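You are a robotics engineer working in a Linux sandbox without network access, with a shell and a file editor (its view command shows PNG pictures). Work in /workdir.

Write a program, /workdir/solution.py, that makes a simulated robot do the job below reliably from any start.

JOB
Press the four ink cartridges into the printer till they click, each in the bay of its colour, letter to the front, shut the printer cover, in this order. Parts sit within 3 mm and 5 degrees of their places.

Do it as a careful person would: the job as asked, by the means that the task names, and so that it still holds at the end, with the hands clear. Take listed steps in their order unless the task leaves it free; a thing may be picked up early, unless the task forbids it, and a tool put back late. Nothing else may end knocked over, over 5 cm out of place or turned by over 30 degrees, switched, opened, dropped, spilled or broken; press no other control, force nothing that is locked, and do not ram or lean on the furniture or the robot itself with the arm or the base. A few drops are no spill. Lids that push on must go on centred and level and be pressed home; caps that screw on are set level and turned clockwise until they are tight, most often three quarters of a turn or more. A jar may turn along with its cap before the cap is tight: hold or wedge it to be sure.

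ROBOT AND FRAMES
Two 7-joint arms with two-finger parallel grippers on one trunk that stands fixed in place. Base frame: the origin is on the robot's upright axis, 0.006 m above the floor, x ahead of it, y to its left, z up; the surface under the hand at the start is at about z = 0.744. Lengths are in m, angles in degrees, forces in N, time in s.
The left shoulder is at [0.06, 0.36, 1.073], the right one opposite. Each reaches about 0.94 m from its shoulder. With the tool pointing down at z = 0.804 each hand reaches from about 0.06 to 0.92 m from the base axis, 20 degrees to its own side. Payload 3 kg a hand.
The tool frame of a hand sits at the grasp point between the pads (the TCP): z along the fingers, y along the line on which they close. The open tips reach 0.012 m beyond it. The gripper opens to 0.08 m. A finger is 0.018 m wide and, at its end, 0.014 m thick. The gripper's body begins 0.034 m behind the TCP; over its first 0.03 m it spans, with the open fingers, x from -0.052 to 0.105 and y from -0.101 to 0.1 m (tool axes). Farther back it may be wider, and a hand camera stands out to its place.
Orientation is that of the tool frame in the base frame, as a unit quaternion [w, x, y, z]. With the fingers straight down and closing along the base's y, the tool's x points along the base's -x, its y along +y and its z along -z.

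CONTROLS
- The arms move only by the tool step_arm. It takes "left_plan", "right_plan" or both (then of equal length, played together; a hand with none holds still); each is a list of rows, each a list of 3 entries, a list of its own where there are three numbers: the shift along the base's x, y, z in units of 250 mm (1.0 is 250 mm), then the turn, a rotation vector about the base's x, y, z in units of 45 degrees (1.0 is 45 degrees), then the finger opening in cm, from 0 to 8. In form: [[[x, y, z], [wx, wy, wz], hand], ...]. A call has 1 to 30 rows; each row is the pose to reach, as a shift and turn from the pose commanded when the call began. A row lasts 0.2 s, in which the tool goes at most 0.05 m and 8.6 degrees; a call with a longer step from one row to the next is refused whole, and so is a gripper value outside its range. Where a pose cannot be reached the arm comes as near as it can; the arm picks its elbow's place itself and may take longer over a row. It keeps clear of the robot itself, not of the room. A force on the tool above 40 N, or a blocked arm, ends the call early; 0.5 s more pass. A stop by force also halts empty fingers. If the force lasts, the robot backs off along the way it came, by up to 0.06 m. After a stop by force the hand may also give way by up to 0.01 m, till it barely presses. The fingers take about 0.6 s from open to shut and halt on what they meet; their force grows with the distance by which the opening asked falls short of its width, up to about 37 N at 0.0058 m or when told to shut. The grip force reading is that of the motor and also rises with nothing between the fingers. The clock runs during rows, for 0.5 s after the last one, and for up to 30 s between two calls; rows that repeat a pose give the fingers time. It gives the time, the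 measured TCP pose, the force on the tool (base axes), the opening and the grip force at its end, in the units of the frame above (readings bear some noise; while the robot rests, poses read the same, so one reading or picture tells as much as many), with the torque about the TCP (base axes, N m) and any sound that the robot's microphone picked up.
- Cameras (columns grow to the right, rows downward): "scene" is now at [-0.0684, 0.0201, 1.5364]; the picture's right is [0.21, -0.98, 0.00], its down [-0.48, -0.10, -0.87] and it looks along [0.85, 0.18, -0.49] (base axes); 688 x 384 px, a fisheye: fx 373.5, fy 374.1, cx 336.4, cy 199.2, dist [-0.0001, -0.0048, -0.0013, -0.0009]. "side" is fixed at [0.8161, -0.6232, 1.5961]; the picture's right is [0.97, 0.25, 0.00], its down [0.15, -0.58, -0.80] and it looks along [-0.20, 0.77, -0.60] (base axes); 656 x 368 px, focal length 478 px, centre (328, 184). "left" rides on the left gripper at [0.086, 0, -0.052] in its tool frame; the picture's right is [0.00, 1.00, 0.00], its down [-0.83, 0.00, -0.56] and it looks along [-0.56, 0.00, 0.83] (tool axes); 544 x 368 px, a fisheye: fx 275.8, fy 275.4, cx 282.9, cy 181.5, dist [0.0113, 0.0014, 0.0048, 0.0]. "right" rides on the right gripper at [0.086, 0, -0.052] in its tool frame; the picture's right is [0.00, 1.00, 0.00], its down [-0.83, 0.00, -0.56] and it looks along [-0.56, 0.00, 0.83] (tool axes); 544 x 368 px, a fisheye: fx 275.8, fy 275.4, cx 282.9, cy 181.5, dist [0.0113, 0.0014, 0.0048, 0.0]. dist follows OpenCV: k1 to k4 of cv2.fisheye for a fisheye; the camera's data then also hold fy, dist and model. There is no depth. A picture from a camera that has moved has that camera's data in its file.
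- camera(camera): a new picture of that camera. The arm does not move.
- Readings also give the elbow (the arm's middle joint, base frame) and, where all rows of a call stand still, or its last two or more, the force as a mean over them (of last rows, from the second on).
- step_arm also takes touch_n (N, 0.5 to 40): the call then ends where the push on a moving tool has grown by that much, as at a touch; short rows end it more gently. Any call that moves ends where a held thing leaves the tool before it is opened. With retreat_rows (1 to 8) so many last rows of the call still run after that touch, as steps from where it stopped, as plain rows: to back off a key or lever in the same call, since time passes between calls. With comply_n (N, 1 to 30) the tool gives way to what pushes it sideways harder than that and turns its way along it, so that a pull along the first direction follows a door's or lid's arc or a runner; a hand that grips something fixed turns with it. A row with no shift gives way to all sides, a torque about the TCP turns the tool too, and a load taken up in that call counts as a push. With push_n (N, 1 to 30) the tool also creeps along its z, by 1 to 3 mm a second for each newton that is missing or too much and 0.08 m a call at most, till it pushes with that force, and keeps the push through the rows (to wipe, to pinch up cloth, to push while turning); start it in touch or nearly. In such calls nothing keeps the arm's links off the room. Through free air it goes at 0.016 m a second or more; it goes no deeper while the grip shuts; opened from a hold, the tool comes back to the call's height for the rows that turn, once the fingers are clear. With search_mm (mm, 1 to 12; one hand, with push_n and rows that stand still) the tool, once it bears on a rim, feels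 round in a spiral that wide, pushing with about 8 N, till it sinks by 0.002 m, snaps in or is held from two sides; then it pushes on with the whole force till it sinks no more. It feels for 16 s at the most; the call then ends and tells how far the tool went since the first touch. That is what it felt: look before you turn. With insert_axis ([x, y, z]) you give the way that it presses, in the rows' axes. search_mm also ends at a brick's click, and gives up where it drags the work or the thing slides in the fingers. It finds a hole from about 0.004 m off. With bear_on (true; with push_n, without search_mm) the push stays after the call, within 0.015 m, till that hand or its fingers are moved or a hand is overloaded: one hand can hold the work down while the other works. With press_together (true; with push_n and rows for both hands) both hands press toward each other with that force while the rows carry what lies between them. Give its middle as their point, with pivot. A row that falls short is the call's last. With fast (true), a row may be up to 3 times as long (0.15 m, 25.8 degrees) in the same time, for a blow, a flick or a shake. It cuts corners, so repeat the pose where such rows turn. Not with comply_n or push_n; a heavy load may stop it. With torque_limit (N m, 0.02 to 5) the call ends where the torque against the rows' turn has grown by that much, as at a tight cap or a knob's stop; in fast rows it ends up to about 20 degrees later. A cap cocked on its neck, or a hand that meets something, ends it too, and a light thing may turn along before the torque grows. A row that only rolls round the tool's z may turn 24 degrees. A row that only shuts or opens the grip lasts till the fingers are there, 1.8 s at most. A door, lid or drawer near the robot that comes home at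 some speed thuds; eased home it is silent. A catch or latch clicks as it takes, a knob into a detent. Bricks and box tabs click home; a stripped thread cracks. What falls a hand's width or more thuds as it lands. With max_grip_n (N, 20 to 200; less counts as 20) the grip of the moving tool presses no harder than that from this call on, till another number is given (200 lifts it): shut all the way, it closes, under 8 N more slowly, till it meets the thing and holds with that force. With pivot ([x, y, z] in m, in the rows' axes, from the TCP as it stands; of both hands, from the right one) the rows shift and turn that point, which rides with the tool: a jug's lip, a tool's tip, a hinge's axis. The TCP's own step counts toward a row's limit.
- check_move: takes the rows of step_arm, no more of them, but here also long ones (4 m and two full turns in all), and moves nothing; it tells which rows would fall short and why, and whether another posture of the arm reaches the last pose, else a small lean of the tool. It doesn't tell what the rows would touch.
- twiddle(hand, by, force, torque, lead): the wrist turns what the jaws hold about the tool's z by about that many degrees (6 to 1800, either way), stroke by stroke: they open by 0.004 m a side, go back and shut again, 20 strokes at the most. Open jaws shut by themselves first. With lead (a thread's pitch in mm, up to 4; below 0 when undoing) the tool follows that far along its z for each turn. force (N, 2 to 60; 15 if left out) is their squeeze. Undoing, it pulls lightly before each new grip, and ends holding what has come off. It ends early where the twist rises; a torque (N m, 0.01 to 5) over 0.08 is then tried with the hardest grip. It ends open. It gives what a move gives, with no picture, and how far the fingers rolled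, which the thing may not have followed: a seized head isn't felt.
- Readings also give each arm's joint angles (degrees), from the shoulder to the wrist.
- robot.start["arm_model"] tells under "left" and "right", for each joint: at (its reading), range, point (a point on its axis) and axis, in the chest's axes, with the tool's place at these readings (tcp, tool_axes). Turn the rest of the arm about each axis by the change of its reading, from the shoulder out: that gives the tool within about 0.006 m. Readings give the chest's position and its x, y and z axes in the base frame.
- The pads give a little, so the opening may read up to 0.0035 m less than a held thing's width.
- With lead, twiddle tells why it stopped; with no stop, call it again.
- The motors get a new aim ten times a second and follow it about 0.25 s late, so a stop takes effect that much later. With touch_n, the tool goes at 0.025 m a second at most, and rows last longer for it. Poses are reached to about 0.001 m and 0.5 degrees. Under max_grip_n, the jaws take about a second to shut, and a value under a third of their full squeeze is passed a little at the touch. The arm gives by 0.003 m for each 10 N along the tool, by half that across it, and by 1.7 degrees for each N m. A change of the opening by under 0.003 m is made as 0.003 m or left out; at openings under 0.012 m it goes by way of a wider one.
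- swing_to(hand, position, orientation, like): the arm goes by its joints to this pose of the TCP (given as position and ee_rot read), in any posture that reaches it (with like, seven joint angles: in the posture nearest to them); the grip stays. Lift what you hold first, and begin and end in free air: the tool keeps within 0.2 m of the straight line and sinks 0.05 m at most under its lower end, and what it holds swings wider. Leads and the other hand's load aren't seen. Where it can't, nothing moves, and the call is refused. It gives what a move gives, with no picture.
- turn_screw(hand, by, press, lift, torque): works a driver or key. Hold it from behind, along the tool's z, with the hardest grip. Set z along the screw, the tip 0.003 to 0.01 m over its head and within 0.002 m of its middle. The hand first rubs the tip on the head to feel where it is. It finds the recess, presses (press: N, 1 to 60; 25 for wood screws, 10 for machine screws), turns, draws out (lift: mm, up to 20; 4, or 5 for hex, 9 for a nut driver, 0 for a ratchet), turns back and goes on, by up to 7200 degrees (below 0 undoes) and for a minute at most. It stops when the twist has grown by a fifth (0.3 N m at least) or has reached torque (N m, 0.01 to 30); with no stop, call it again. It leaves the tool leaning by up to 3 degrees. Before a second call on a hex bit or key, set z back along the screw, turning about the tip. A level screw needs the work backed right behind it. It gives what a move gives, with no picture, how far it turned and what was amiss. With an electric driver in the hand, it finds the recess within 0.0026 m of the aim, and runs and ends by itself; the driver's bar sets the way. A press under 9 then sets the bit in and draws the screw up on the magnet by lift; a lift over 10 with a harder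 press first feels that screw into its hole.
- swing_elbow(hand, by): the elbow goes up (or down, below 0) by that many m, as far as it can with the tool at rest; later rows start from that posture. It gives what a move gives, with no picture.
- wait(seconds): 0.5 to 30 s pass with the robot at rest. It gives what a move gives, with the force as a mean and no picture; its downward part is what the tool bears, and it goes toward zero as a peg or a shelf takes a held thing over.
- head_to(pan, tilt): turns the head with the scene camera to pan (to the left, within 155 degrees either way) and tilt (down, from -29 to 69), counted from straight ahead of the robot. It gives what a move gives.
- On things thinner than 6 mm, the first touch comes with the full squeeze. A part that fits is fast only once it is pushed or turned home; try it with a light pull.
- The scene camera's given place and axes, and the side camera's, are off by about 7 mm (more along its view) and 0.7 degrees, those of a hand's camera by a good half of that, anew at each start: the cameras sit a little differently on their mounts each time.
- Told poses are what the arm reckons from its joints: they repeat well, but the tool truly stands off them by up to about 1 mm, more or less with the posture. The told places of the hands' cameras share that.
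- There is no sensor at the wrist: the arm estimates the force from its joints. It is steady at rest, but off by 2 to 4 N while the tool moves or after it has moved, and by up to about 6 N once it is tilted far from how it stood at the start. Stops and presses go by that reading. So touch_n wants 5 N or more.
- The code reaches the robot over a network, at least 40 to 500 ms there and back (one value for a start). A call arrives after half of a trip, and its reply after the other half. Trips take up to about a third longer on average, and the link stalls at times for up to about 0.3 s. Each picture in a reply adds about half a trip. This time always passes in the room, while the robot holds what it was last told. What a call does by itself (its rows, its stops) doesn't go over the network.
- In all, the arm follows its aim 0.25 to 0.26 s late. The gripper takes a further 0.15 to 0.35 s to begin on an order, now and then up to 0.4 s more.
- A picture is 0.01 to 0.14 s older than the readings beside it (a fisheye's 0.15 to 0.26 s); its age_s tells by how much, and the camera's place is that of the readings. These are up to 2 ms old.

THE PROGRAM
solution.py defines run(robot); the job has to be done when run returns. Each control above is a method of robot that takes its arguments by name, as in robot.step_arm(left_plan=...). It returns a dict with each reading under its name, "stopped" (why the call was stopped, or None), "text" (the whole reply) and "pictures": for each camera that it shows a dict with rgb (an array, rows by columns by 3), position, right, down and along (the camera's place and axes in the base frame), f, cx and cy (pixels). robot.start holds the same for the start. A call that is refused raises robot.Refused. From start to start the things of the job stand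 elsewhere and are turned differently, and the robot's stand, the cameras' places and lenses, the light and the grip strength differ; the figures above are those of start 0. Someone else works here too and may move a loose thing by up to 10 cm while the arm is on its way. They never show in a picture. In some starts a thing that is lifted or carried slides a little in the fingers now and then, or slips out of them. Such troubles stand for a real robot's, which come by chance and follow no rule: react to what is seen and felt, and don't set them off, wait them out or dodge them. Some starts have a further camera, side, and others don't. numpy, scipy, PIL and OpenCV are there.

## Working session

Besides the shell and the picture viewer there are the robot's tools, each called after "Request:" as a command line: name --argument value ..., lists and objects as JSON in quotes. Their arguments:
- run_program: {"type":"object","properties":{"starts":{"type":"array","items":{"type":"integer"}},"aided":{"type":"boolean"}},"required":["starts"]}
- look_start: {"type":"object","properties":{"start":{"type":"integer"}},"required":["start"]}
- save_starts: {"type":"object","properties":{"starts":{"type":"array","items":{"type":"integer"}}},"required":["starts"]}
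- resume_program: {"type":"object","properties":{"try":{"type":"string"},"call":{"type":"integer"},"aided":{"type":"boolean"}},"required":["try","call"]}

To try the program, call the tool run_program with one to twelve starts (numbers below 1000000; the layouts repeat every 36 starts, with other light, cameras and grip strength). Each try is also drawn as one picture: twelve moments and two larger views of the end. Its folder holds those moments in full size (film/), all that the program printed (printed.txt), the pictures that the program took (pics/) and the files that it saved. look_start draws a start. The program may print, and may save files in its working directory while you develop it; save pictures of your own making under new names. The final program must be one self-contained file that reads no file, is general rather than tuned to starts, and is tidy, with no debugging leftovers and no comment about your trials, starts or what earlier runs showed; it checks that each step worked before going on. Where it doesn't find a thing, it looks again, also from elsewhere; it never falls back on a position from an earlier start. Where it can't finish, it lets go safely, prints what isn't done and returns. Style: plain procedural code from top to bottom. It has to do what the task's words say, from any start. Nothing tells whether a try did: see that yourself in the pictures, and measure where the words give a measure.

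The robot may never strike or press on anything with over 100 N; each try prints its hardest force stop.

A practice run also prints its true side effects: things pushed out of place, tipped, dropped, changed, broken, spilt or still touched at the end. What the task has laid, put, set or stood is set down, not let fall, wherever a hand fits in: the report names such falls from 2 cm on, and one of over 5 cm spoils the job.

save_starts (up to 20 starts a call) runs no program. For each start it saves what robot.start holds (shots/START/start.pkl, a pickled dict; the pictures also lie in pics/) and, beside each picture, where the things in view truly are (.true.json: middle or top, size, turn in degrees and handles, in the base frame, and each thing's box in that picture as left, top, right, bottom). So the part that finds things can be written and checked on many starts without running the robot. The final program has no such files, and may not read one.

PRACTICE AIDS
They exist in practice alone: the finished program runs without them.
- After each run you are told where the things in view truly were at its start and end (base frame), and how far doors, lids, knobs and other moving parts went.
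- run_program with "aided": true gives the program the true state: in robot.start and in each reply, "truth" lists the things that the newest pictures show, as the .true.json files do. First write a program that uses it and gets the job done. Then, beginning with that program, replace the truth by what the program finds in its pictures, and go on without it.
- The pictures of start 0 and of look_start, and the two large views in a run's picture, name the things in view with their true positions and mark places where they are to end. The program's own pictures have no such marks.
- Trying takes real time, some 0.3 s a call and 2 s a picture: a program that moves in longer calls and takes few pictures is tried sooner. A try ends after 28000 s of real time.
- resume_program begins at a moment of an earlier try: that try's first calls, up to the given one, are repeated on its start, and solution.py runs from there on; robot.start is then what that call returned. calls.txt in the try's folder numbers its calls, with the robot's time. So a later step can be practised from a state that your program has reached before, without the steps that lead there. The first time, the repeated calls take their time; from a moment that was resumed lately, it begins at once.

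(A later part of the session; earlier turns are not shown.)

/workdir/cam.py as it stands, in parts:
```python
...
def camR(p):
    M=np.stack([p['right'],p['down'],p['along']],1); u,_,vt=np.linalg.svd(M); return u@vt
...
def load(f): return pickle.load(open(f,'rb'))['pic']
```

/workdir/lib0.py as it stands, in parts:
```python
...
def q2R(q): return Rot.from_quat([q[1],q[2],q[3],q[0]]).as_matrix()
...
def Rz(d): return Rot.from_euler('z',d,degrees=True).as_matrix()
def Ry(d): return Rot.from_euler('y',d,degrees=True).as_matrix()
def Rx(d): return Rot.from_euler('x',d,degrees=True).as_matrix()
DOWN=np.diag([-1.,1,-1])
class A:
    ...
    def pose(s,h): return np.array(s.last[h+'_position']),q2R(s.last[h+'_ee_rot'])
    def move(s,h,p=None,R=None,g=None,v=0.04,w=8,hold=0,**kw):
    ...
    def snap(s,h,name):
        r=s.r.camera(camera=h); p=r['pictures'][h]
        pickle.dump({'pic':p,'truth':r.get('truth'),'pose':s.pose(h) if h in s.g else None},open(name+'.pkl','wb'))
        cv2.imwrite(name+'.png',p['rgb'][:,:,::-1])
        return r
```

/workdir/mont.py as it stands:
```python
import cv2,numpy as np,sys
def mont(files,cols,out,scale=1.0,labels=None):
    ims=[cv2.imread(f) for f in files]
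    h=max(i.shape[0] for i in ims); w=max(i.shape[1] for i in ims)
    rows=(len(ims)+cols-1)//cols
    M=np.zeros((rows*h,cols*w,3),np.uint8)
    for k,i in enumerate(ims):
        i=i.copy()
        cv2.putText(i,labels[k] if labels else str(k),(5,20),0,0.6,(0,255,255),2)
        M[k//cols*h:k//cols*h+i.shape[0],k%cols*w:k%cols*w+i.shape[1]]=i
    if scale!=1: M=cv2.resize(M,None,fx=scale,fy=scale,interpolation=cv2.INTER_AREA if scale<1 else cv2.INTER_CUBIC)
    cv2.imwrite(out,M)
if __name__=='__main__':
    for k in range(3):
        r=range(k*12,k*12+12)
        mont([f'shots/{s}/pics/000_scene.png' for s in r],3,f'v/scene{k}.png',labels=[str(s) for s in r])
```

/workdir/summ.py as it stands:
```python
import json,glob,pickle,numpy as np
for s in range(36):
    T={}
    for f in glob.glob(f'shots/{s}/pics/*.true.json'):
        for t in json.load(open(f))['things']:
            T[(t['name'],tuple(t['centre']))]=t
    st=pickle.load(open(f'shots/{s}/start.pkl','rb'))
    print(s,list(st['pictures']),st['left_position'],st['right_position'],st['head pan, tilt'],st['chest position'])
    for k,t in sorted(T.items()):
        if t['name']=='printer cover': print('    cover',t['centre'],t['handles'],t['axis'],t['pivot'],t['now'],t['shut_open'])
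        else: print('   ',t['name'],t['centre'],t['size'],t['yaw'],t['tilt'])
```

```bash
cd /workdir; sed -i 's/for s in range(36):/import sys\nfor s in map(int,sys.argv[1:]):/' summ.py; python3 summ.py 36 41 43 57 77 113 500 1000 54321; python3 -c "
from cam import *
d='runs/003_start0/'
for k in range(1,7):
    r=pickle.load(open(d+f'p{k}.pkl','rb')); p=r['pic']; t,R=r['pose']
    print(np.round((p['position']-t)@R,4), np.round(Rot.from_matrix(R.T@camR(p)).as_euler('xyz',degrees=True),2),p['age_s'])
"
```

```text
36 ['scene', 'right', 'left', 'side'] [0.5083, 0.22, 1.2494] [0.5872, -0.171, 1.2463] [-10.7, 45.9] [-0.0001, 0.0002, 1.0731]
    ink cartridge [0.6, 0.204, 0.777] [0.016, 0.049, 0.056] -70.0 0
    ink cartridge [0.61, 0.169, 0.777] [0.016, 0.049, 0.056] 110.0 0
    ink cartridge [0.625, 0.137, 0.777] [0.016, 0.049, 0.056] -70.0 0
    ink cartridge [0.635, 0.102, 0.777] [0.016, 0.049, 0.056] 110.0 0
    cover [0.853, -0.111, 0.956] [[0.884, -0.109, 1.034]] [-0.08, 1.0, 0.0] [0.825, -0.113, 0.883] 112.1 [0.0, 125.0]
41 ['scene', 'right', 'left', 'side'] [0.4107, 0.0112, 1.3252] [0.4225, -0.3739, 1.3108] [-18.4, 41.4] [0.0, 0.0001, 1.073]
    ink cartridge [0.575, 0.022, 0.766] [0.016, 0.049, 0.056] 162.0 90
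    ink cartridge [0.589, -0.066, 0.791] [0.016, 0.049, 0.056] 98.0 0
    ink cartridge [0.597, -0.101, 0.791] [0.016, 0.049, 0.056] -82.0 0
    ink cartridge [0.599, -0.137, 0.791] [0.016, 0.049, 0.056] 98.0 0
    cover [0.775, -0.345, 0.973] [[0.798, -0.342, 1.054]] [-0.11, 0.99, 0.0] [0.755, -0.347, 0.898] 106.1 [0.0, 125.0]
43 ['scene', 'right', 'left', 'side'] [0.5583, 0.1173, 1.2881] [0.4667, -0.2831, 1.3244] [-18.2, 33.9] [-0.0001, 0.0001, 1.0728]
    ink cartridge [0.665, -0.007, 0.787] [0.016, 0.049, 0.056] 82.0 0
    ink cartridge [0.673, 0.028, 0.787] [0.016, 0.049, 0.056] -98.0 0
    ink cartridge [0.675, 0.064, 0.787] [0.016, 0.049, 0.056] 82.0 0
    ink cartridge [0.772, 0.018, 0.762] [0.016, 0.049, 0.056] 17.0 90
    cover [0.81, -0.262, 0.966] [[0.843, -0.268, 1.044]] [0.17, 0.99, 0.0] [0.783, -0.257, 0.893] 112.8 [0.0, 125.0]
57 ['scene', 'right', 'left', 'side'] [0.6015, 0.1274, 1.2366] [0.5175, -0.4019, 1.2136] [-12.9, 44.7] [0.0, -0.0, 1.073]
    ink cartridge [0.664, 0.069, 0.776] [0.016, 0.049, 0.056] 94.0 0
    ink cartridge [0.664, 0.105, 0.776] [0.016, 0.049, 0.056] -86.0 0
    ink cartridge [0.668, -0.003, 0.776] [0.016, 0.049, 0.056] 94.0 0
    ink cartridge [0.801, -0.048, 0.771] [0.016, 0.049, 0.056] 53.0 0
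    cover [0.758, -0.283, 0.955] [[0.788, -0.29, 1.033]] [0.23, 0.97, 0.0] [0.732, -0.277, 0.882] 111.5 [0.0, 125.0]
77 ['scene', 'right', 'left', 'side'] [0.4801, 0.0721, 1.2964] [0.5188, -0.4093, 1.2863] [-28.9, 34.6] [0.0, -0.0001, 1.073]
    ink cartridge [0.575, 0.022, 0.766] [0.016, 0.049, 0.056] 162.0 90
    ink cartridge [0.589, -0.066, 0.791] [0.016, 0.049, 0.056] 98.0 0
    ink cartridge [0.597, -0.101, 0.791] [0.016, 0.049, 0.056] -82.0 0
    ink cartridge [0.599, -0.137, 0.791] [0.016, 0.049, 0.056] 98.0 0
    cover [0.775, -0.345, 0.973] [[0.798, -0.342, 1.054]] [-0.11, 0.99, 0.0] [0.755, -0.347, 0.898] 106.1 [0.0, 125.0]
113 ['scene', 'right', 'left', 'side'] [0.4101, -0.0001, 1.3242] [0.4641, -0.3949, 1.2384] [-15.7, 40.2] [-0.0001, -0.0001, 1.0729]
    ink cartridge [0.575, 0.022, 0.766] [0.016, 0.049, 0.056] 162.0 90
    ink cartridge [0.589, -0.066, 0.791] [0.016, 0.049, 0.056] 98.0 0
    ink cartridge [0.597, -0.101, 0.791] [0.016, 0.049, 0.056] -82.0 0
    ink cartridge [0.599, -0.137, 0.791] [0.016, 0.049, 0.056] 98.0 0
    cover [0.775, -0.345, 0.973] [[0.798, -0.342, 1.054]] [-0.11, 0.99, 0.0] [0.755, -0.347, 0.898] 106.1 [0.0, 125.0]
500 ['scene', 'right', 'left', 'side'] [0.4864, 0.1961, 1.2348] [0.4852, -0.2167, 1.2428] [-14.4, 35.1] [-0.0001, -0.0001, 1.0731]
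    ink cartridge [0.638, 0.144, 0.775] [0.016, 0.049, 0.056] -61.0 0
    ink cartridge [0.653, 0.111, 0.775] [0.016, 0.049, 0.056] 119.0 0
    ink cartridge [0.672, 0.081, 0.775] [0.016, 0.049, 0.056] -61.0 0
    ink cartridge [0.687, 0.048, 0.775] [0.016, 0.049, 0.056] 119.0 0
    cover [0.88, -0.201, 0.957] [[0.904, -0.199, 1.037]] [-0.06, 1.0, 0.0] [0.859, -0.202, 0.882] 106.9 [0.0, 125.0]
1000 ['scene', 'right', 'left', 'side'] [0.4801, 0.0693, 1.3135] [0.5363, -0.4088, 1.3185] [-5.2, 40.8] [0.0001, 0.0002, 1.0728]
    ink cartridge [0.581, -0.026, 0.787] [0.016, 0.049, 0.056] 63.0 0
    ink cartridge [0.6, 0.004, 0.787] [0.016, 0.049, 0.056] -117.0 0
    ink cartridge [0.614, 0.038, 0.787] [0.016, 0.049, 0.056] 63.0 0
    ink cartridge [0.633, 0.068, 0.787] [0.016, 0.049, 0.056] -117.0 0
    cover [0.789, -0.301, 0.965] [[0.824, -0.308, 1.042]] [0.2, 0.98, 0.0] [0.759, -0.295, 0.894] 114.6 [0.0, 125.0]
54321 ['scene', 'right', 'left', 'side'] [0.5584, 0.0425, 1.2611] [0.466, -0.4173, 1.2238] [-8.6, 46.0] [-0.0002, 0.0001, 1.0729]
    ink cartridge [0.66, -0.1, 0.786] [0.016, 0.049, 0.056] 67.0 0
    ink cartridge [0.677, -0.069, 0.786] [0.016, 0.049, 0.056] -113.0 0
    ink cartridge [0.688, -0.034, 0.786] [0.016, 0.049, 0.056] 67.0 0
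    ink cartridge [0.706, -0.003, 0.786] [0.016, 0.049, 0.056] -113.0 0
    cover [0.757, -0.349, 0.964] [[0.791, -0.355, 1.041]] [0.17, 0.99, 0.0] [0.728, -0.344, 0.892] 114.1 [0.0, 125.0]
[ 0.087  -0.     -0.0522] [-3.401e+01  3.000e-02  8.996e+01] 0.242
[ 0.0862 -0.0001 -0.052 ] [-3.408e+01  4.000e-02  9.000e+01] 0.217
[ 0.0864  0.     -0.053 ] [-3.416e+01  7.000e-02  9.001e+01] 0.225
[ 0.0862  0.0001 -0.0524] [-3.405e+01 -1.000e-02  9.002e+01] 0.233
[ 0.0864 -0.     -0.0524] [-34.27  -0.    89.89] 0.229
[ 0.0872  0.0003 -0.0528] [-3.410e+01  5.000e-02  9.002e+01] 0.236
```

```bash
cd /workdir; python3 -c "
from cam import *
for s in list(range(10))+[36,41,500,1000]:
    st=pickle.load(open(f'shots/{s}/start.pkl','rb'))
    for h in ('left','right'):
        p=st['pictures'][h]; t=np.array(st[h+'_position']); R=q2R(st[h+'_ee_rot'])
        print(s,h,p['rgb'].shape,p['f'],p['fy'],p['cx'],p['cy'],p['dist'],np.round((p['position']-t)@R,4), np.round(Rot.from_matrix(R.T@camR(p)).as_euler('xyz',degrees=True),2))
    p=st['pictures']['scene']; print('   ',p['rgb'].shape,p['f'],p.get('model'))
ims=[]
for s in (0,1,2,3,4,5,6,7):
    st=pickle.load(open(f'shots/{s}/start.pkl','rb'))
    ims.append(st['pictures']['right']['rgb'][-130:,:,::-1])
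w=max(i.shape[1] for i in ims)
ims=[np.pad(i,((0,2),(0,w-i.shape[1]),(0,0))) for i in ims]
cv2.imwrite('v/a.png',cv2.resize(np.hstack([np.vstack(ims[:4]),np.vstack(ims[4:])]),None,fx=1.5,fy=1.5,interpolation=cv2.INTER_CUBIC))
"
```

```text
0 left (368, 544, 3) 275.8 275.4 282.9 181.5 [0.0113 0.0014 0.0048 0.    ] [ 0.0864  0.0003 -0.0517] [-3.412e+01  1.000e-02  8.996e+01]
0 right (368, 544, 3) 275.8 275.4 282.9 181.5 [0.0113 0.0014 0.0048 0.    ] [ 0.0866  0.0006 -0.0526] [-3.417e+01  1.000e-02  9.003e+01]
    (384, 688, 3) 373.5 fisheye
1 left (368, 544, 3) 275.8 275.4 282.9 181.5 [0.0113 0.0014 0.0048 0.    ] [ 0.0862  0.0005 -0.0516] [-3.427e+01 -5.000e-02  8.991e+01]
1 right (368, 544, 3) 275.8 275.4 282.9 181.5 [0.0113 0.0014 0.0048 0.    ] [ 0.0864  0.0002 -0.0528] [-3.428e+01 -4.000e-02  8.988e+01]
    (384, 688, 3) 373.5 fisheye
2 left (368, 544, 3) 275.8 275.4 282.9 181.5 [0.0113 0.0014 0.0048 0.    ] [ 0.086   0.0004 -0.0516] [-3.423e+01  3.000e-02  9.001e+01]
2 right (368, 544, 3) 275.8 275.4 282.9 181.5 [0.0113 0.0014 0.0048 0.    ] [ 0.0865  0.0001 -0.0525] [-3.423e+01  4.000e-02  9.000e+01]
    (384, 688, 3) 373.5 fisheye
3 left (368, 544, 3) 275.8 275.4 282.9 181.5 [0.0113 0.0014 0.0048 0.    ] [ 0.0864  0.0005 -0.0514] [-3.411e+01  2.000e-02  8.996e+01]
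3 right (368, 544, 3) 275.8 275.4 282.9 181.5 [0.0113 0.0014 0.0048 0.    ] [ 0.0865  0.0003 -0.0526] [-34.16  -0.    89.97]
    (384, 688, 3) 373.5 fisheye
4 left (368, 544, 3) 275.8 275.4 282.9 181.5 [0.0113 0.0014 0.0048 0.    ] [ 0.0863  0.0006 -0.0514] [-3.424e+01 -6.000e-02  8.994e+01]
4 right (368, 544, 3) 275.8 275.4 282.9 181.5 [0.0113 0.0014 0.0048 0.    ] [ 0.0865  0.0003 -0.0526] [-3.426e+01 -1.000e-02  9.001e+01]
    (384, 688, 3) 373.5 fisheye
5 left (368, 544, 3) 275.8 275.4 282.9 181.5 [0.0113 0.0014 0.0048 0.    ] [ 0.0864  0.0009 -0.0515] [-3.428e+01  2.000e-02  9.006e+01]
5 right (368, 544, 3) 275.8 275.4 282.9 181.5 [0.0113 0.0014 0.0048 0.    ] [ 0.0867 -0.     -0.0527] [-34.31   0.12  90.03]
    (384, 688, 3) 373.5 fisheye
6 left (368, 544, 3) 275.8 275.4 282.9 181.5 [0.0113 0.0014 0.0048 0.    ] [ 0.0839  0.0005 -0.0477] [-3.420e+01 -3.000e-02  9.009e+01]
6 right (368, 544, 3) 275.8 275.4 282.9 181.5 [0.0113 0.0014 0.0048 0.    ] [ 0.0869 -0.     -0.0524] [-34.2   -0.    90.11]
    (384, 688, 3) 373.5 fisheye
7 left (368, 544, 3) 275.8 275.4 282.9 181.5 [0.0113 0.0014 0.0048 0.    ] [ 0.0866  0.0007 -0.0513] [-3.418e+01 -6.000e-02  9.012e+01]
7 right (368, 544, 3) 275.8 275.4 282.9 181.5 [0.0113 0.0014 0.0048 0.    ] [ 0.0866  0.0002 -0.0527] [-3.417e+01 -2.000e-02  9.012e+01]
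    (384, 688, 3) 373.5 fisheye
8 left (368, 544, 3) 275.8 275.4 282.9 181.5 [0.0113 0.0014 0.0048 0.    ] [ 0.0864  0.0004 -0.0512] [-34.16  -0.16  89.91]
8 right (368, 544, 3) 275.8 275.4 282.9 181.5 [0.0113 0.0014 0.0048 0.    ] [ 0.0865  0.0001 -0.0523] [-34.17  -0.17  89.94]
    (384, 688, 3) 373.5 fisheye
9 left (368, 544, 3) 275.8 275.4 282.9 181.5 [0.0113 0.0014 0.0048 0.    ] [ 0.0862  0.0007 -0.0514] [-3.423e+01  7.000e-02  9.006e+01]
9 right (368, 544, 3) 275.8 275.4 282.9 181.5 [0.0113 0.0014 0.0048 0.    ] [ 0.0867  0.0003 -0.0524] [-3.424e+01  8.000e-02  9.006e+01]
    (384, 688, 3) 373.5 fisheye
36 left (368, 544, 3) 275.8 275.4 282.9 181.5 [0.0113 0.0014 0.0048 0.    ] [ 0.0863  0.0002 -0.0515] [-3.424e+01 -5.000e-02  8.998e+01]
36 right (368, 544, 3) 275.8 275.4 282.9 181.5 [0.0113 0.0014 0.0048 0.    ] [ 0.0867 -0.0001 -0.0524] [-3.421e+01 -6.000e-02  8.999e+01]
    (384, 688, 3) 373.5 fisheye
41 left (368, 544, 3) 275.8 275.4 282.9 181.5 [0.0113 0.0014 0.0048 0.    ] [ 0.0866  0.0007 -0.0513] [-3.422e+01 -3.000e-02  8.995e+01]
41 right (368, 544, 3) 275.8 275.4 282.9 181.5 [0.0113 0.0014 0.0048 0.    ] [ 0.0869  0.0002 -0.0526] [-3.421e+01 -3.000e-02  8.994e+01]
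    (384, 688, 3) 373.5 fisheye
500 left (368, 544, 3) 275.8 275.4 282.9 181.5 [0.0113 0.0014 0.0048 0.    ] [ 0.0866  0.0007 -0.0514] [-34.25   0.09  89.94]
500 right (368, 544, 3) 275.8 275.4 282.9 181.5 [0.0113 0.0014 0.0048 0.    ] [ 0.0866  0.0001 -0.0526] [-34.23   0.09  89.86]
    (384, 688, 3) 373.5 fisheye
1000 left (368, 544, 3) 275.8 275.4 282.9 181.5 [0.0113 0.0014 0.0048 0.    ] [ 0.0864  0.0004 -0.0515] [-3.417e+01  8.000e-02  9.001e+01]
1000 right (368, 544, 3) 275.8 275.4 282.9 181.5 [0.0113 0.0014 0.0048 0.    ] [ 0.0866  0.0001 -0.0527] [-3.413e+01  7.000e-02  9.000e+01]
    (384, 688, 3) 373.5 fisheye
```

View /workdir/v/a.png

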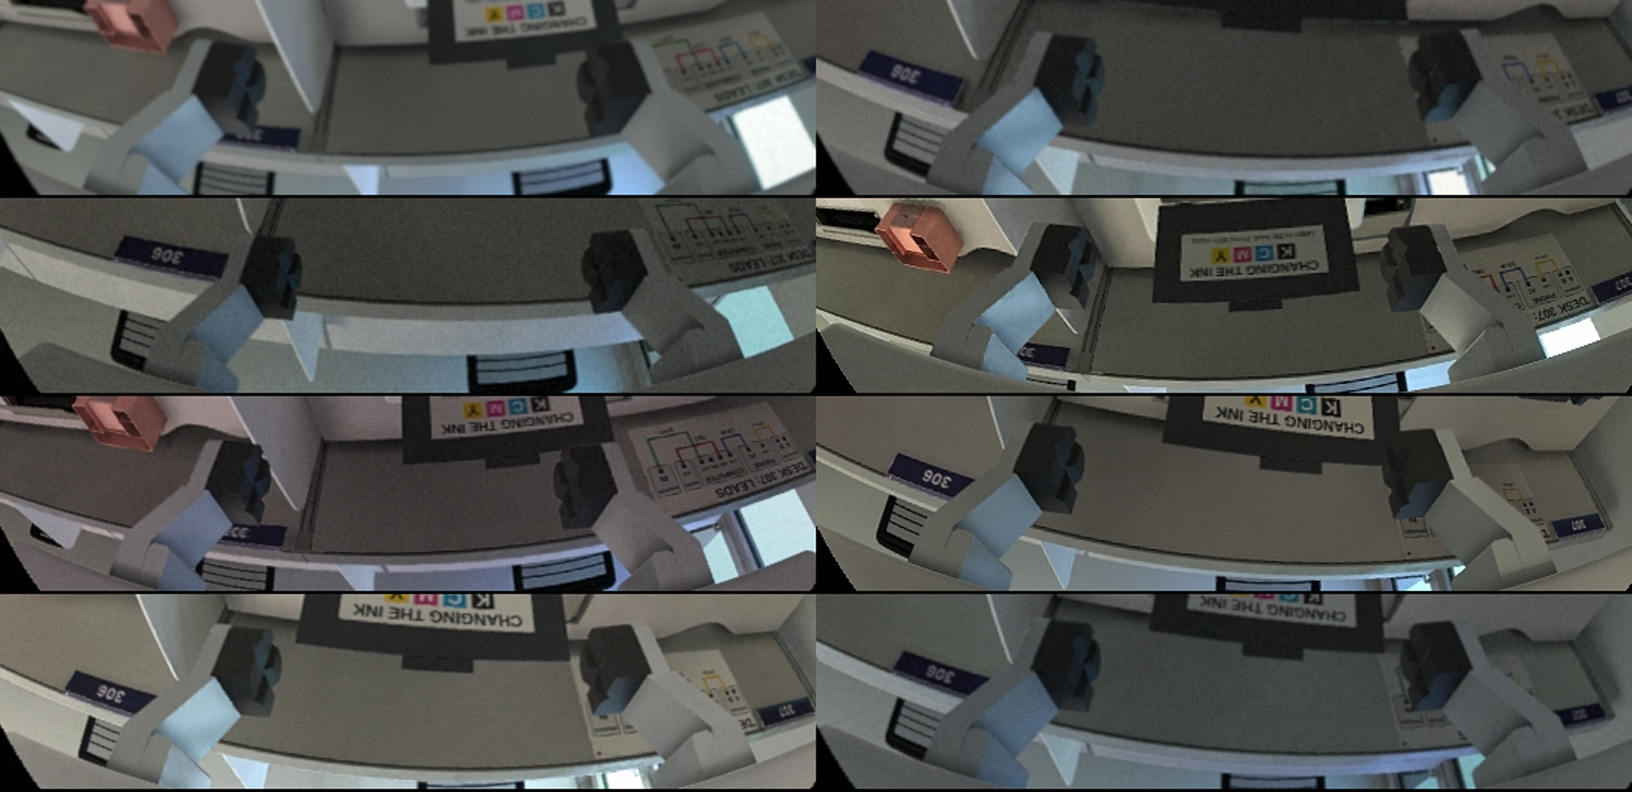

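```bash
cd /workdir; python3 - <<'E'
s=open('lib0.py').read()
s=s.replace("        r=s.r.camera(camera=h); p=r['pictures'][h]\n","        s.last=s.r.wait(seconds=0.6)\n        r=s.r.camera(camera=h); p=r['pictures'][h]\n")
s=s.replace("'pose':s.pose(h) if h in s.g else None}","'pose':s.pose(h) if h in s.g else None,'read':{k:v for k,v in s.last.items() if k not in('pictures','truth')}}")
open('lib0.py','w').write(s)
E
cat lib0.py > solution.py; cat >> solution.py <<'E'
def run(robot):
    a=A(robot)
    T=robot.start['truth']
    cov=[t for t in T if t['name']=='printer cover'][0]
    ca=[t for t in T if t['name']=='ink cartridge']
    ax=np.array(cov['axis']); yaw=np.degrees(np.arctan2(-ax[0],ax[1])); piv=np.array(cov['pivot'])
    P=Rz(yaw)
    k=0
    for off,R in [([-0.09,-0.05,0.16],np.eye(3)),([-0.09,-0.05,0.07],np.eye(3)),([-0.09,-0.05,0.03],np.eye(3)),([-0.10,-0.0,0.07],Rz(30)),([-0.10,-0.1,0.07],Rz(-30)),
                  ([-0.13,-0.1,0.1],Rx(25)),([-0.13,0.0,0.1],Rx(-25)),([-0.13,-0.05,0.08],Ry(25)),([-0.12,-0.05,0.06],Ry(-12)),([-0.16,-0.05,0.14],Rz(80)),([-0.16,-0.05,0.14],Rz(-80)),([-0.15,-0.05,0.22],Rz(-150)),([-0.15,-0.05,0.22],np.eye(3))]:
        a.move('right',piv+P@off,P@R@DOWN); a.snap('right',f'p{k}'); k+=1
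    # touches
    for off in ([-0.115,-0.05,0.0],[-0.08,-0.155,0.0]):
        a.move('right',piv+P@(np.array(off)+[0,0,0.04]),P@DOWN,g=0)
        r=a.move('right',piv+P@(np.array(off)+[0,0,-0.03]),P@DOWN,v=0.004,touch_n=6); print(r['text'].split('clock')[0])
        a.last=robot.wait(seconds=1); print('touch',(a.pose('right')[0]-piv)@P,a.last['right_force'])
        a.move('right',piv+P@(np.array(off)+[0,0,0.06]),P@DOWN)
    a.move('right',[0.45,-0.15,1.0],DOWN)
    a.move('right',[0.48,-0.15,0.78],DOWN)
    r=a.move('right',[0.48,-0.15,0.74],DOWN,v=0.004,touch_n=6)
    a.last=robot.wait(seconds=1); print('touch desk',a.pose('right')[0],a.last['right_force'])
    a.move('right',[0.48,-0.15,0.82],Ry(-20)@DOWN)
    for g in (0,2.4,5,8):
        a.move('right',g=g,hold=4); a.snap('right',f'f{g}')
    a.move('right',[0.5,-0.25,1.0],DOWN)
    c=np.mean([t['centre'] for t in ca],0); Q=Rz((ca[0]['yaw']%180)-90)
    a.move('right',c+[-0.1,-0.1,0.25],Q@DOWN)
    k=0
    for off,R in [([0,0,0.2],np.eye(3)),([0,0,0.1],np.eye(3)),([0,0.03,0.06],np.eye(3)),([-0.04,0.03,0.06],Ry(-15)),([0,0,0.11],Rz(80)),([0,0.03,0.09],Rz(150)),([0,0.03,0.07],Rz(180)),([0.0,0.0,0.2],Rz(90)),([0,0,0.2],np.eye(3)),([0,0,0.12],Rz(-70))]:
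        r=robot.check_move(right_plan=[[list((c+Q@off-a.pose('right')[0])/0.25),[0,0,0],8]]); print(r['text'][:200])
        a.move('right',c+Q@off,Q@R@DOWN); a.snap('right',f'c{k}'); k+=1
    a.move('right',[0.5,-0.2,1.1],DOWN)
    a.move('right',[0.5,-0.05,1.1],Rz(90)@Ry(-56)@DOWN)
    a.move('left',[0.5,0.25,1.08],DOWN); a.snap('right','h0')
    a.move('left',[0.5,0.25,1.08],Rz(90)@DOWN,g=2.4); a.snap('right','h1')
E
```

```text
(no output)
```

Request:
run_program --starts '[0]' --aided true

```text
start 0: the program ran to its end; ended at 138 s after 114 calls; force stops 0; side effects: none; picture: runs/005_start0/film.png
truly, at the start (base frame, m): ink cartridge middle [0.61, 0.169, 0.777], turned 110.0 degrees; ink cartridge middle [0.635, 0.102, 0.777], turned 110.0 degrees; ink cartridge middle [0.625, 0.137, 0.777], turned -70.0 degrees; ink cartridge middle [0.6, 0.204, 0.777], turned -70.0 degrees; printer cover middle [0.853, -0.111, 0.956], turned to 112.1 degrees (shut 0.0, open 125.0)
truly, at the end (base frame, m): ink cartridge middle [0.61, 0.169, 0.777], turned 110.0 degrees; ink cartridge middle [0.635, 0.102, 0.777], turned 110.0 degrees; ink cartridge middle [0.625, 0.137, 0.777], turned -70.0 degrees; ink cartridge middle [0.6, 0.204, 0.777], turned -70.0 degrees; printer cover middle [0.853, -0.111, 0.956], turned to 112.1 degrees (shut 0.0, open 125.0); cartridge holder middle [0.617, 0.153, 0.753], turned -70.0 degrees; green plug middle [0.638, 0.32, 0.749], turned -176.0 degrees; yellow plug middle [0.595, 0.403, 0.75], turned -176.0 degrees; blue plug middle [0.672, 0.394, 0.75], turned -176.0 degrees; red plug middle [0.716, 0.319, 0.749], turned -176.0 degrees; inkjet printer middle [0.796, -0.116, 0.811], turned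 -86.0 degrees
truly, parts that move: printer cover turns from 0 (shut) to 125 (open) degrees: 112.1 at the start, 112.1 to 112.1 on the way, 112.1 at the end; end desk cable flap turns from 0 (shut) to 95 (open) degrees: -0 at the start, -0 to -0 on the way, -0 at the end
-96.0, 101.2, 68.1, 91.6, -15.6]
every row is in reach
right to [0.6175 0.153  0.977 ] at [0.6178 0.1529 0.9766] rot err 0.42 F [1.2, 0.0, 2.0] w 0.0799 stop None t 92.4 [78.9, 74.7, -83.4, 60.5, 73.1, 92.3, -0.8]
every row is in reach
right to [0.6175 0.153  0.877 ] at [0.6177 0.1521 0.8774] rot err 0.32 F [0.5, -0.8, 1.0] w 0.0799 stop None t 95.0 [80.9, 80.9, -78.9, 65.6, 77.2, 83.7, -3.0]
every row is in reach
right to [0.6072 0.1812 0.837 ] at [0.6073 0.1805 0.8365] rot err 0.46 F [0.6, 0.0, -0.3] w 0.0799 stop None t 97.4 [79.0, 84.1, -75.9, 59.3, 77.2, 81.0, 1.2]
every row is in reach
right to [0.5697 0.1675 0.837 ] at [0.5697 0.168  0.8373] rot err 0.54 F [1.8, 0.2, 1.1] w 0.0799 stop None t 99.9 [98.7, 81.9, -75.3, 87.4, 83.3, 61.1, -7.1]
every row is in reach
right to [0.6175 0.153  0.887 ] at [0.6175 0.153  0.8867] rot err 0.53 F [2.4, 1.9, -0.1] w 0.0799 stop None t 104.1 [80.1, 75.9, -73.1, 66.2, 70.5, 80.6, -82.5]
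every row is in reach
right to [0.6072 0.1812 0.867 ] at [0.6069 0.1814 0.8671] rot err 0.29 F [-0.3, -0.9, 1.0] w 0.0799 stop None t 107.8 [77.9, 76.3, -68.1, 60.4, 66.6, 78.4, -147.6]
every row is in reach
right to [0.6072 0.1812 0.847 ] at [0.607  0.1814 0.847 ] rot err 0.32 F [1.9, -0.6, 1.4] w 0.0799 stop None t 110.6 [77.2, 76.8, -65.6, 60.3, 65.7, 76.2, -177.6]
every row is in reach
right to [0.6175 0.153  0.977 ] at [0.6178 0.1532 0.9772] rot err 0.44 F [1.9, -1.3, -0.6] w 0.0799 stop None t 115.0 [78.9, 69.4, -75.7, 62.2, 65.3, 87.3, -89.9]
every row is in reach
right to [0.6175 0.153  0.977 ] at [0.6172 0.1523 0.9771] rot err 0.18 F [2.4, -1.2, 0.4] w 0.0799 stop None t 119.4 [79.5, 72.8, -80.9, 61.9, 70.5, 90.2, -0.9]
every row is in reach
right to [0.6175 0.153  0.897 ] at [0.617  0.1529 0.8966] rot err 0.30 F [1.7, -1.2, 1.5] w 0.0799 stop None t 123.2 [81.2, 79.8, -80.0, 65.5, 76.5, 85.1, 67.3]
right to [ 0.5 -0.2  1.1] at [ 0.5002 -0.1998  1.0999] rot err 0.41 F [0.6, -0.3, 2.5] w 0.0799 stop None t 127.3 [110.9, 61.4, -114.2, 126.0, 53.4, 90.6, -21.2]
right to [ 0.5  -0.05  1.1 ] at [ 0.5    -0.0502  1.1006] rot err 0.33 F [2.0, -0.5, 0.3] w 0.0799 stop None t 130.4 [123.8, 32.6, -111.3, 133.6, 90.2, 81.6, -116.1]
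left to [0.5  0.25 1.08] at [0.5004 0.2499 1.0804] rot err 0.11 F [-0.7, -0.5, 0.2] w 0.0799 stop None t 132.0 [7.5, -16.5, 6.2, 135.1, 2.0, 61.3, 12.3]
left to [0.5  0.25 1.08] at [0.4998 0.2504 1.0798] rot err 0.30 F [0.5, -1.5, -0.5] w 0.0238 stop None t 136.3 [-3.8, -17.2, 16.8, 135.2, 5.4, 61.6, 99.8]
```

```bash
cd /workdir; sed -n 1,40p runs/005_start0/printed.txt | cut -c1-230; python3 -c "
from mont import mont
d='runs/005_start0/'
mont([d+f'{k}.png' for k in ['f0','f2.4','f5','f8','h0','h1']],2,'v/a.png',1.5)
"
```

```text
right to [ 0.7393 -0.17    1.043 ] at [ 0.739  -0.1695  1.0439] rot err 0.27 F [1.1, -1.2, -0.8] w 0.0799 stop None t 3.3 [9.8, 29.9, 7.7, 80.5, -4.2, 69.8, 13.6]
right to [ 0.7393 -0.17    0.953 ] at [ 0.7394 -0.1701  0.9529] rot err 0.39 F [-0.4, -0.1, 0.1] w 0.0799 stop None t 6.0 [9.9, 34.5, 7.3, 86.8, -4.9, 59.2, 13.5]
right to [ 0.7393 -0.17    0.913 ] at [ 0.7391 -0.1703  0.9129] rot err 0.38 F [-0.6, -1.1, 0.0] w 0.0799 stop None t 8.4 [9.8, 37.4, 7.1, 88.2, -4.8, 54.7, 13.8]
right to [ 0.7253 -0.121   0.953 ] at [ 0.7258 -0.1206  0.9512] rot err 0.26 F [0.6, -0.1, 1.0] w 0.0799 stop None t 11.9 [9.6, 35.4, 12.9, 86.3, -8.9, 59.2, -9.6]
right to [ 0.7333 -0.2207  0.953 ] at [ 0.7333 -0.2207  0.9529] rot err 0.35 F [1.0, 0.9, 1.2] w 0.0799 stop None t 15.4 [10.3, 30.8, 1.6, 92.6, -0.8, 56.4, 37.4]
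right to [ 0.7034 -0.223   0.983 ] at [ 0.7038 -0.2225  0.9837] rot err 0.34 F [2.9, -0.8, -0.9] w 0.0799 stop None t 18.3 [-7.3, 24.7, 15.7, 100.7, 22.5, 56.6, -10.2]
right to [ 0.6954 -0.1234  0.983 ] at [ 0.6956 -0.1257  0.9836] rot err 0.33 F [0.8, -2.0, 1.1] w 0.0799 stop None t 21.6 [24.2, 33.3, 2.8, 83.8, -25.8, 74.7, 31.6]
right to [ 0.6994 -0.1732  0.963 ] at [ 0.6984 -0.1728  0.9635] rot err 0.33 F [0.0, -0.6, 2.1] w 0.0799 stop None t 24.5 [9.3, 45.2, 8.9, 64.7, -0.9, 94.8, 12.3]
right to [ 0.7094 -0.1724  0.943 ] at [ 0.7098 -0.173   0.9423] rot err 0.27 F [0.6, -1.6, -0.6] w 0.0799 stop None t 27.4 [10.5, 25.3, 6.3, 107.0, -8.3, 36.6, 17.6]
right to [ 0.6695 -0.1756  1.023 ] at [ 0.6692 -0.1749  1.0228] rot err 0.28 F [0.1, -0.5, -0.5] w 0.0799 stop None t 31.5 [-2.2, 18.7, 21.3, 102.2, -8.0, 60.4, -62.7]
right to [ 0.6695 -0.1756  1.023 ] at [ 0.6694 -0.1754  1.0227] rot err 0.25 F [1.0, -0.5, 0.7] w 0.0799 stop None t 37.4 [15.1, 17.7, 1.9, 102.1, -0.6, 60.3, 92.8]
right to [ 0.6795 -0.1748  1.103 ] at [ 0.6782 -0.1768  1.0957] rot err 6.04 F [2.0, -0.1, 0.1] w 0.0799 stop None t 42.2 [69.1, 83.3, -113.2, 87.3, 83.6, 113.4, 118.5]
right to [ 0.6795 -0.1748  1.103 ] at [ 0.6803 -0.1728  1.104 ] rot err 0.26 F [1.9, -1.9, -0.4] w 0.0799 stop None t 48.5 [70.1, 78.4, -109.9, 85.7, 79.2, 110.5, -24.2]
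right to [ 0.7144 -0.172   0.923 ] at [ 0.7143 -0.1719  0.9219] rot err 0.12 F [0.9, 0.6, 1.4] w 0.0 stop None t 51.4 [70.6, 82.9, -90.8, 89.9, 82.7, 90.8, -24.0]
right to [ 0.7144 -0.172   0.853 ] at [ 0.7144 -0.1724  0.8538] rot err 0.16 F [0.0, 0.1, 0.7] w 0.0 stop None t 55.6 [70.2, 83.0, -82.5, 90.7, 83.0, 82.3, -24.1]

touch [-0.11506837 -0.05018367 -0.0292    ] [0.0, 0.0, 0.8]
right to [ 0.7144 -0.172   0.943 ] at [ 0.7145 -0.1722  0.9433] rot err 0.19 F [0.5, -0.2, -1.5] w 0.0 stop None t 58.3 [70.5, 78.3, -89.5, 89.5, 78.2, 89.4, -23.4]
right to [ 0.7576 -0.2739  0.923 ] at [ 0.7582 -0.2736  0.9229] rot err 0.47 F [0.3, 0.0, 0.8] w 0.0 stop None t 59.5 [57.1, 79.3, -86.8, 83.4, 79.4, 88.4, -30.4]
right to [ 0.7576 -0.2739  0.853 ] at [ 0.7573 -0.2741  0.8912] rot err 0.15 F [-0.7, -0.7, 0.3] w 0.0 stop stopped in row 11 (right hand): the force on the tool changed by as much as was asked; the commanded pose now lies on the 

touch [-0.08023167 -0.15519616  0.0083    ] [-0.6, -0.5, 0.2]
right to [ 0.7576 -0.2739  0.943 ] at [ 0.7572 -0.2739  0.9429] rot err 0.19 F [0.1, 1.3, 0.4] w 0.0 stop None t 64.8 [57.5, 77.5, -87.5, 83.3, 77.2, 88.9, -29.9]
right to [ 0.45 -0.15  1.  ] at [ 0.451  -0.1501  0.9996] rot err 0.34 F [1.4, -0.7, 0.1] w 0.0 stop None t 67.2 [118.0, 79.5, -107.2, 137.1, 70.5, 93.9, -21.5]
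right to [ 0.48 -0.15  0.78] at [ 0.4792 -0.1506  0.7797] rot err 0.40 F [1.6, 0.1, 0.9] w 0.0 stop None t 68.9 [109.5, 83.0, -76.1, 134.3, 94.4, 75.3, -24.2]
right to [ 0.48 -0.15  0.74] at [ 0.48   -0.1499  0.7562] rot err 0.34 F [1.7, -1.0, 2.0] w 0.0 stop stopped in row 8 (right hand): the force on the tool changed by as much as was asked; the commanded pose now lies on the row's li
touch desk [ 0.4799 -0.1497  0.7562] [1.7, -1.1, 2.1]
right to [ 0.48 -0.15  0.82] at [ 0.48   -0.1496  0.8205] rot err 0.46 F [0.3, -0.8, -1.0] w 0.0 stop None t 73.9 [121.6, 81.5, -75.4, 143.8, 106.0, 56.1, -26.5]
right to [ 0.48   -0.1496  0.8205] at [ 0.4798 -0.1496  0.8207] rot err 0.16 F [0.5, -0.7, -0.7] w 0.0 stop None t 75.5 [121.6, 81.5, -75.4, 143.8, 105.9, 56.2, -26.5]
right to [ 0.4798 -0.1496  0.8207] at [ 0.4798 -0.1496  0.8207] rot err 0.00 F [0.5, -0.6, -0.7] w 0.0241 stop None t 78.8 [121.6, 81.5, -75.4, 143.8, 105.9, 56.2, -26.5]
right to [ 0.4798 -0.1496  0.8207] at [ 0.4798 -0.1496  0.8207] rot err 0.00 F [0.5, -0.8, -0.7] w 0.05 stop None t 82.0 [121.6, 81.5, -75.4, 143.8, 105.9, 56.2, -26.5]
right to [ 0.4798 -0.1496  0.8207] at [ 0.4798 -0.1496  0.8207] rot err 0.00 F [0.5, -0.7, -0.6] w 0.0799 stop None t 85.6 [121.6, 81.5, -75.4, 143.8, 105.9, 56.2, -26.5]
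right to [ 0.5  -0.25  1.  ] at [ 0.4998 -0.2506  0.9992] rot err 0.28 F [0.2, 0.6, 1.0] w 0.0799 stop None t 88.7 [105.7, 69.1, -105.1, 136.3, 65.1, 84.7, -32.4]
right to [0.5175 0.053  1.027 ] at [0.5177 0.0538 1.0269] rot err 0.27 F [1.1, -1.4, 1.6] w 0.0799 stop None t 91.0 [106.9, 69.1, -96.0, 101.2, 68.1, 91.6, -15.6]
every row is in reach
right to [0.6175 0.153  0.977 ] at [0.6178 0.1529 0.9766] rot err 0.42 F [1.2, 0.0, 2.0] w 0.0799 stop None t 92.4 [78.9, 74.7, -83.4, 60.5, 73.1, 92.3, -0.8]
every row is in reach
right to [0.6175 0.153  0.877 ] at [0.6177 0.1521 0.8774] rot err 0.32 F [0.5, -0.8, 1.0] w 0.0799 stop None t 95.0 [80.9, 80.9, -78.9, 65.6, 77.2, 83.7, -3.0]
every row is in reach
right to [0.6072 0.1812 0.837 ] at [0.6073 0.1805 0.8365] rot err 0.46 F [0.6, 0.0, -0.3] w 0.0799 stop None t 97.4 [79.0, 84.1, -75.9, 59.3, 77.2, 81.0, 1.2]
```

View /workdir/v/a.png

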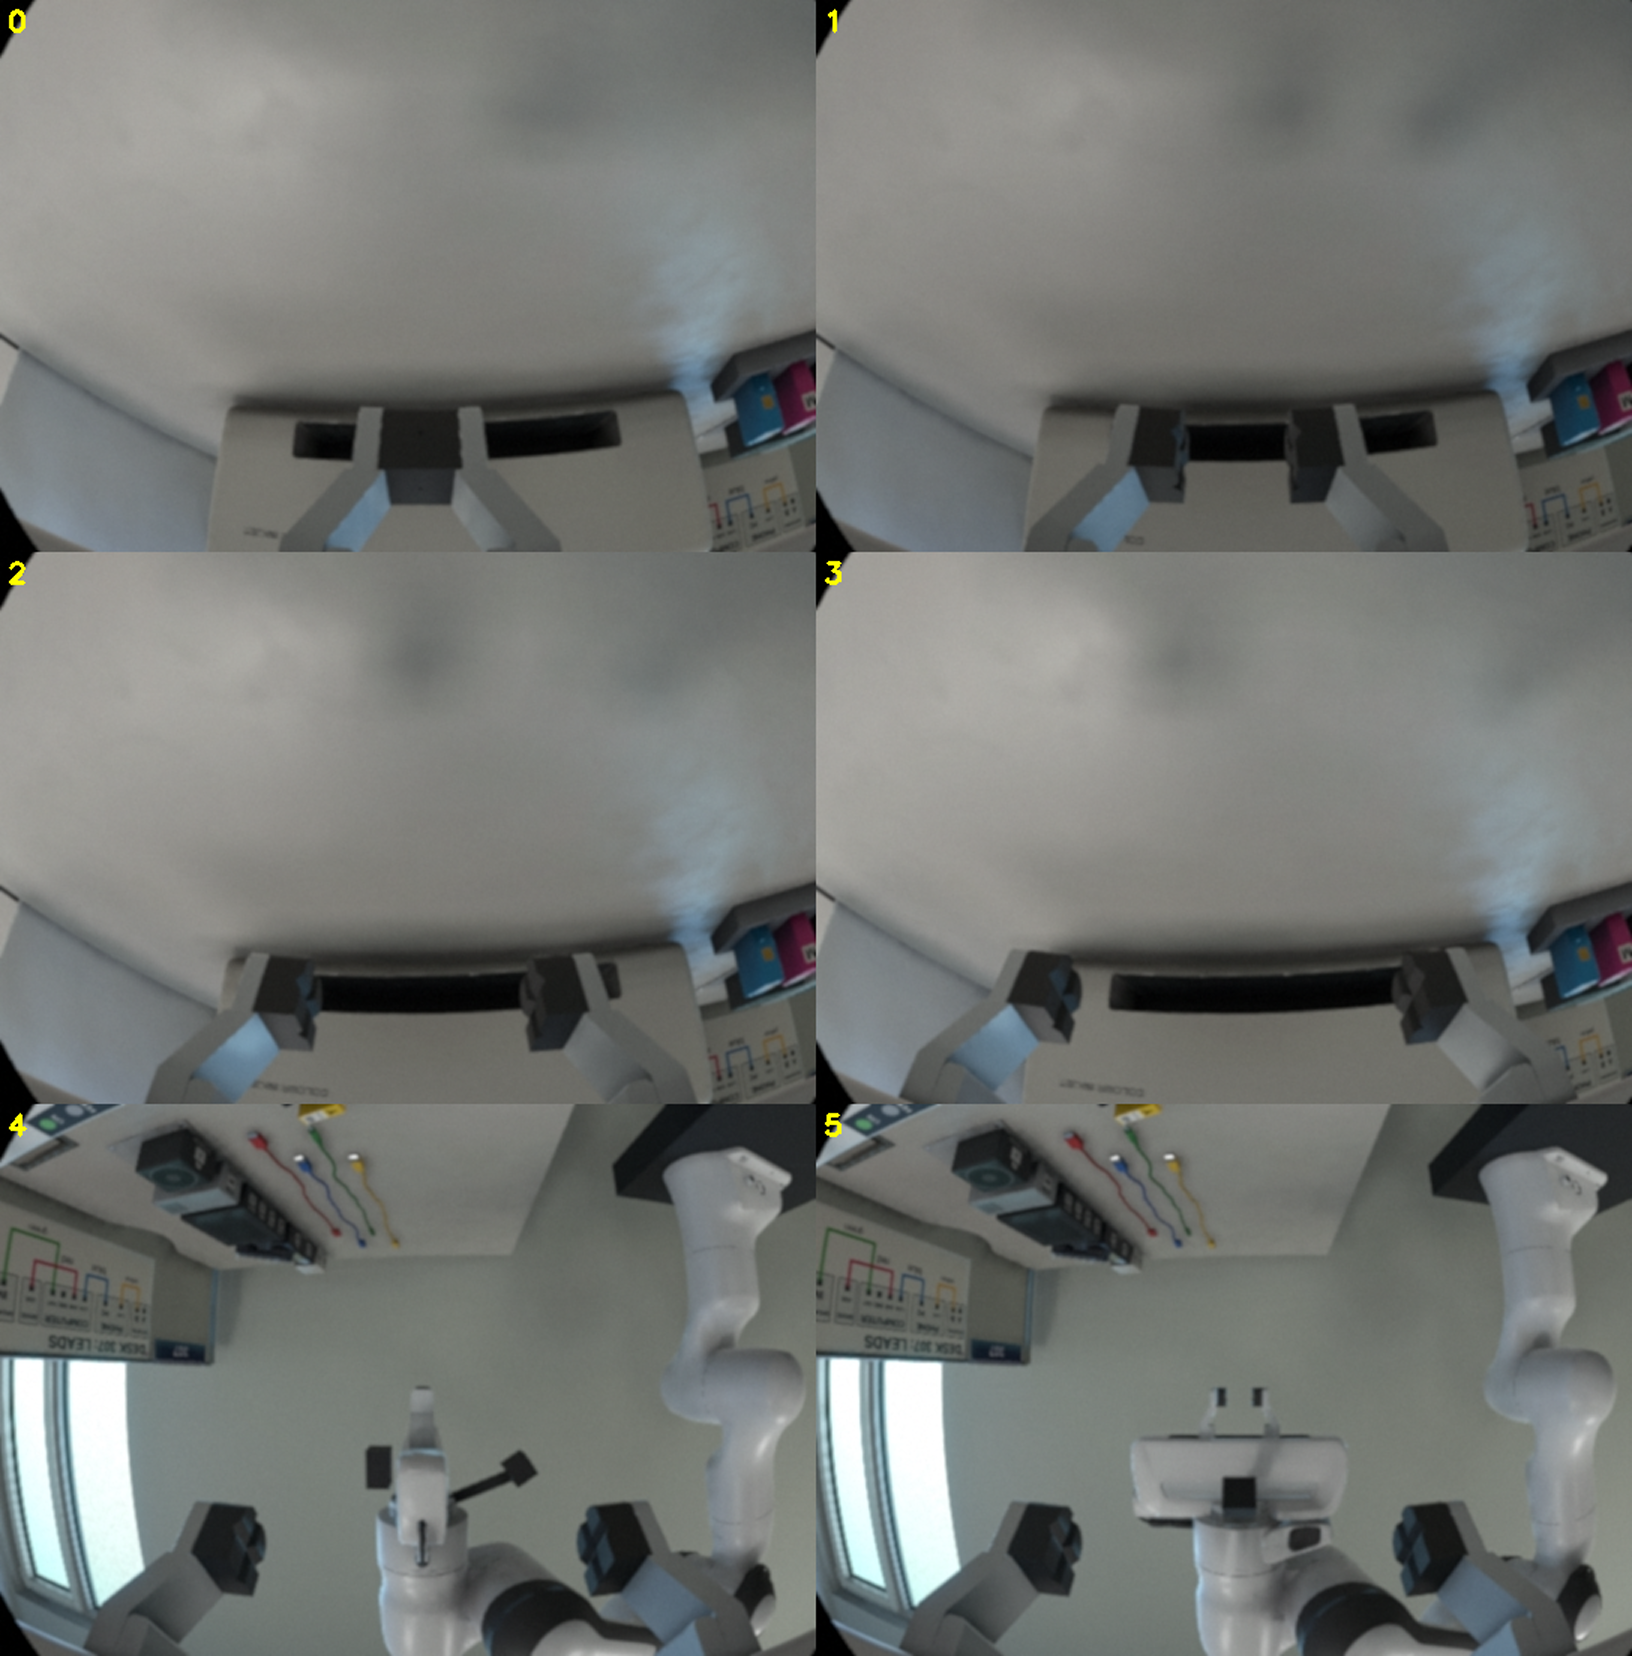

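```bash
cd /workdir; python3 -c "
from mont import mont
d='runs/005_start0/'
mont([d+f'p{k}.png' for k in range(12)],3,'v/a.png',1)
"
```

```text
(no output)
```

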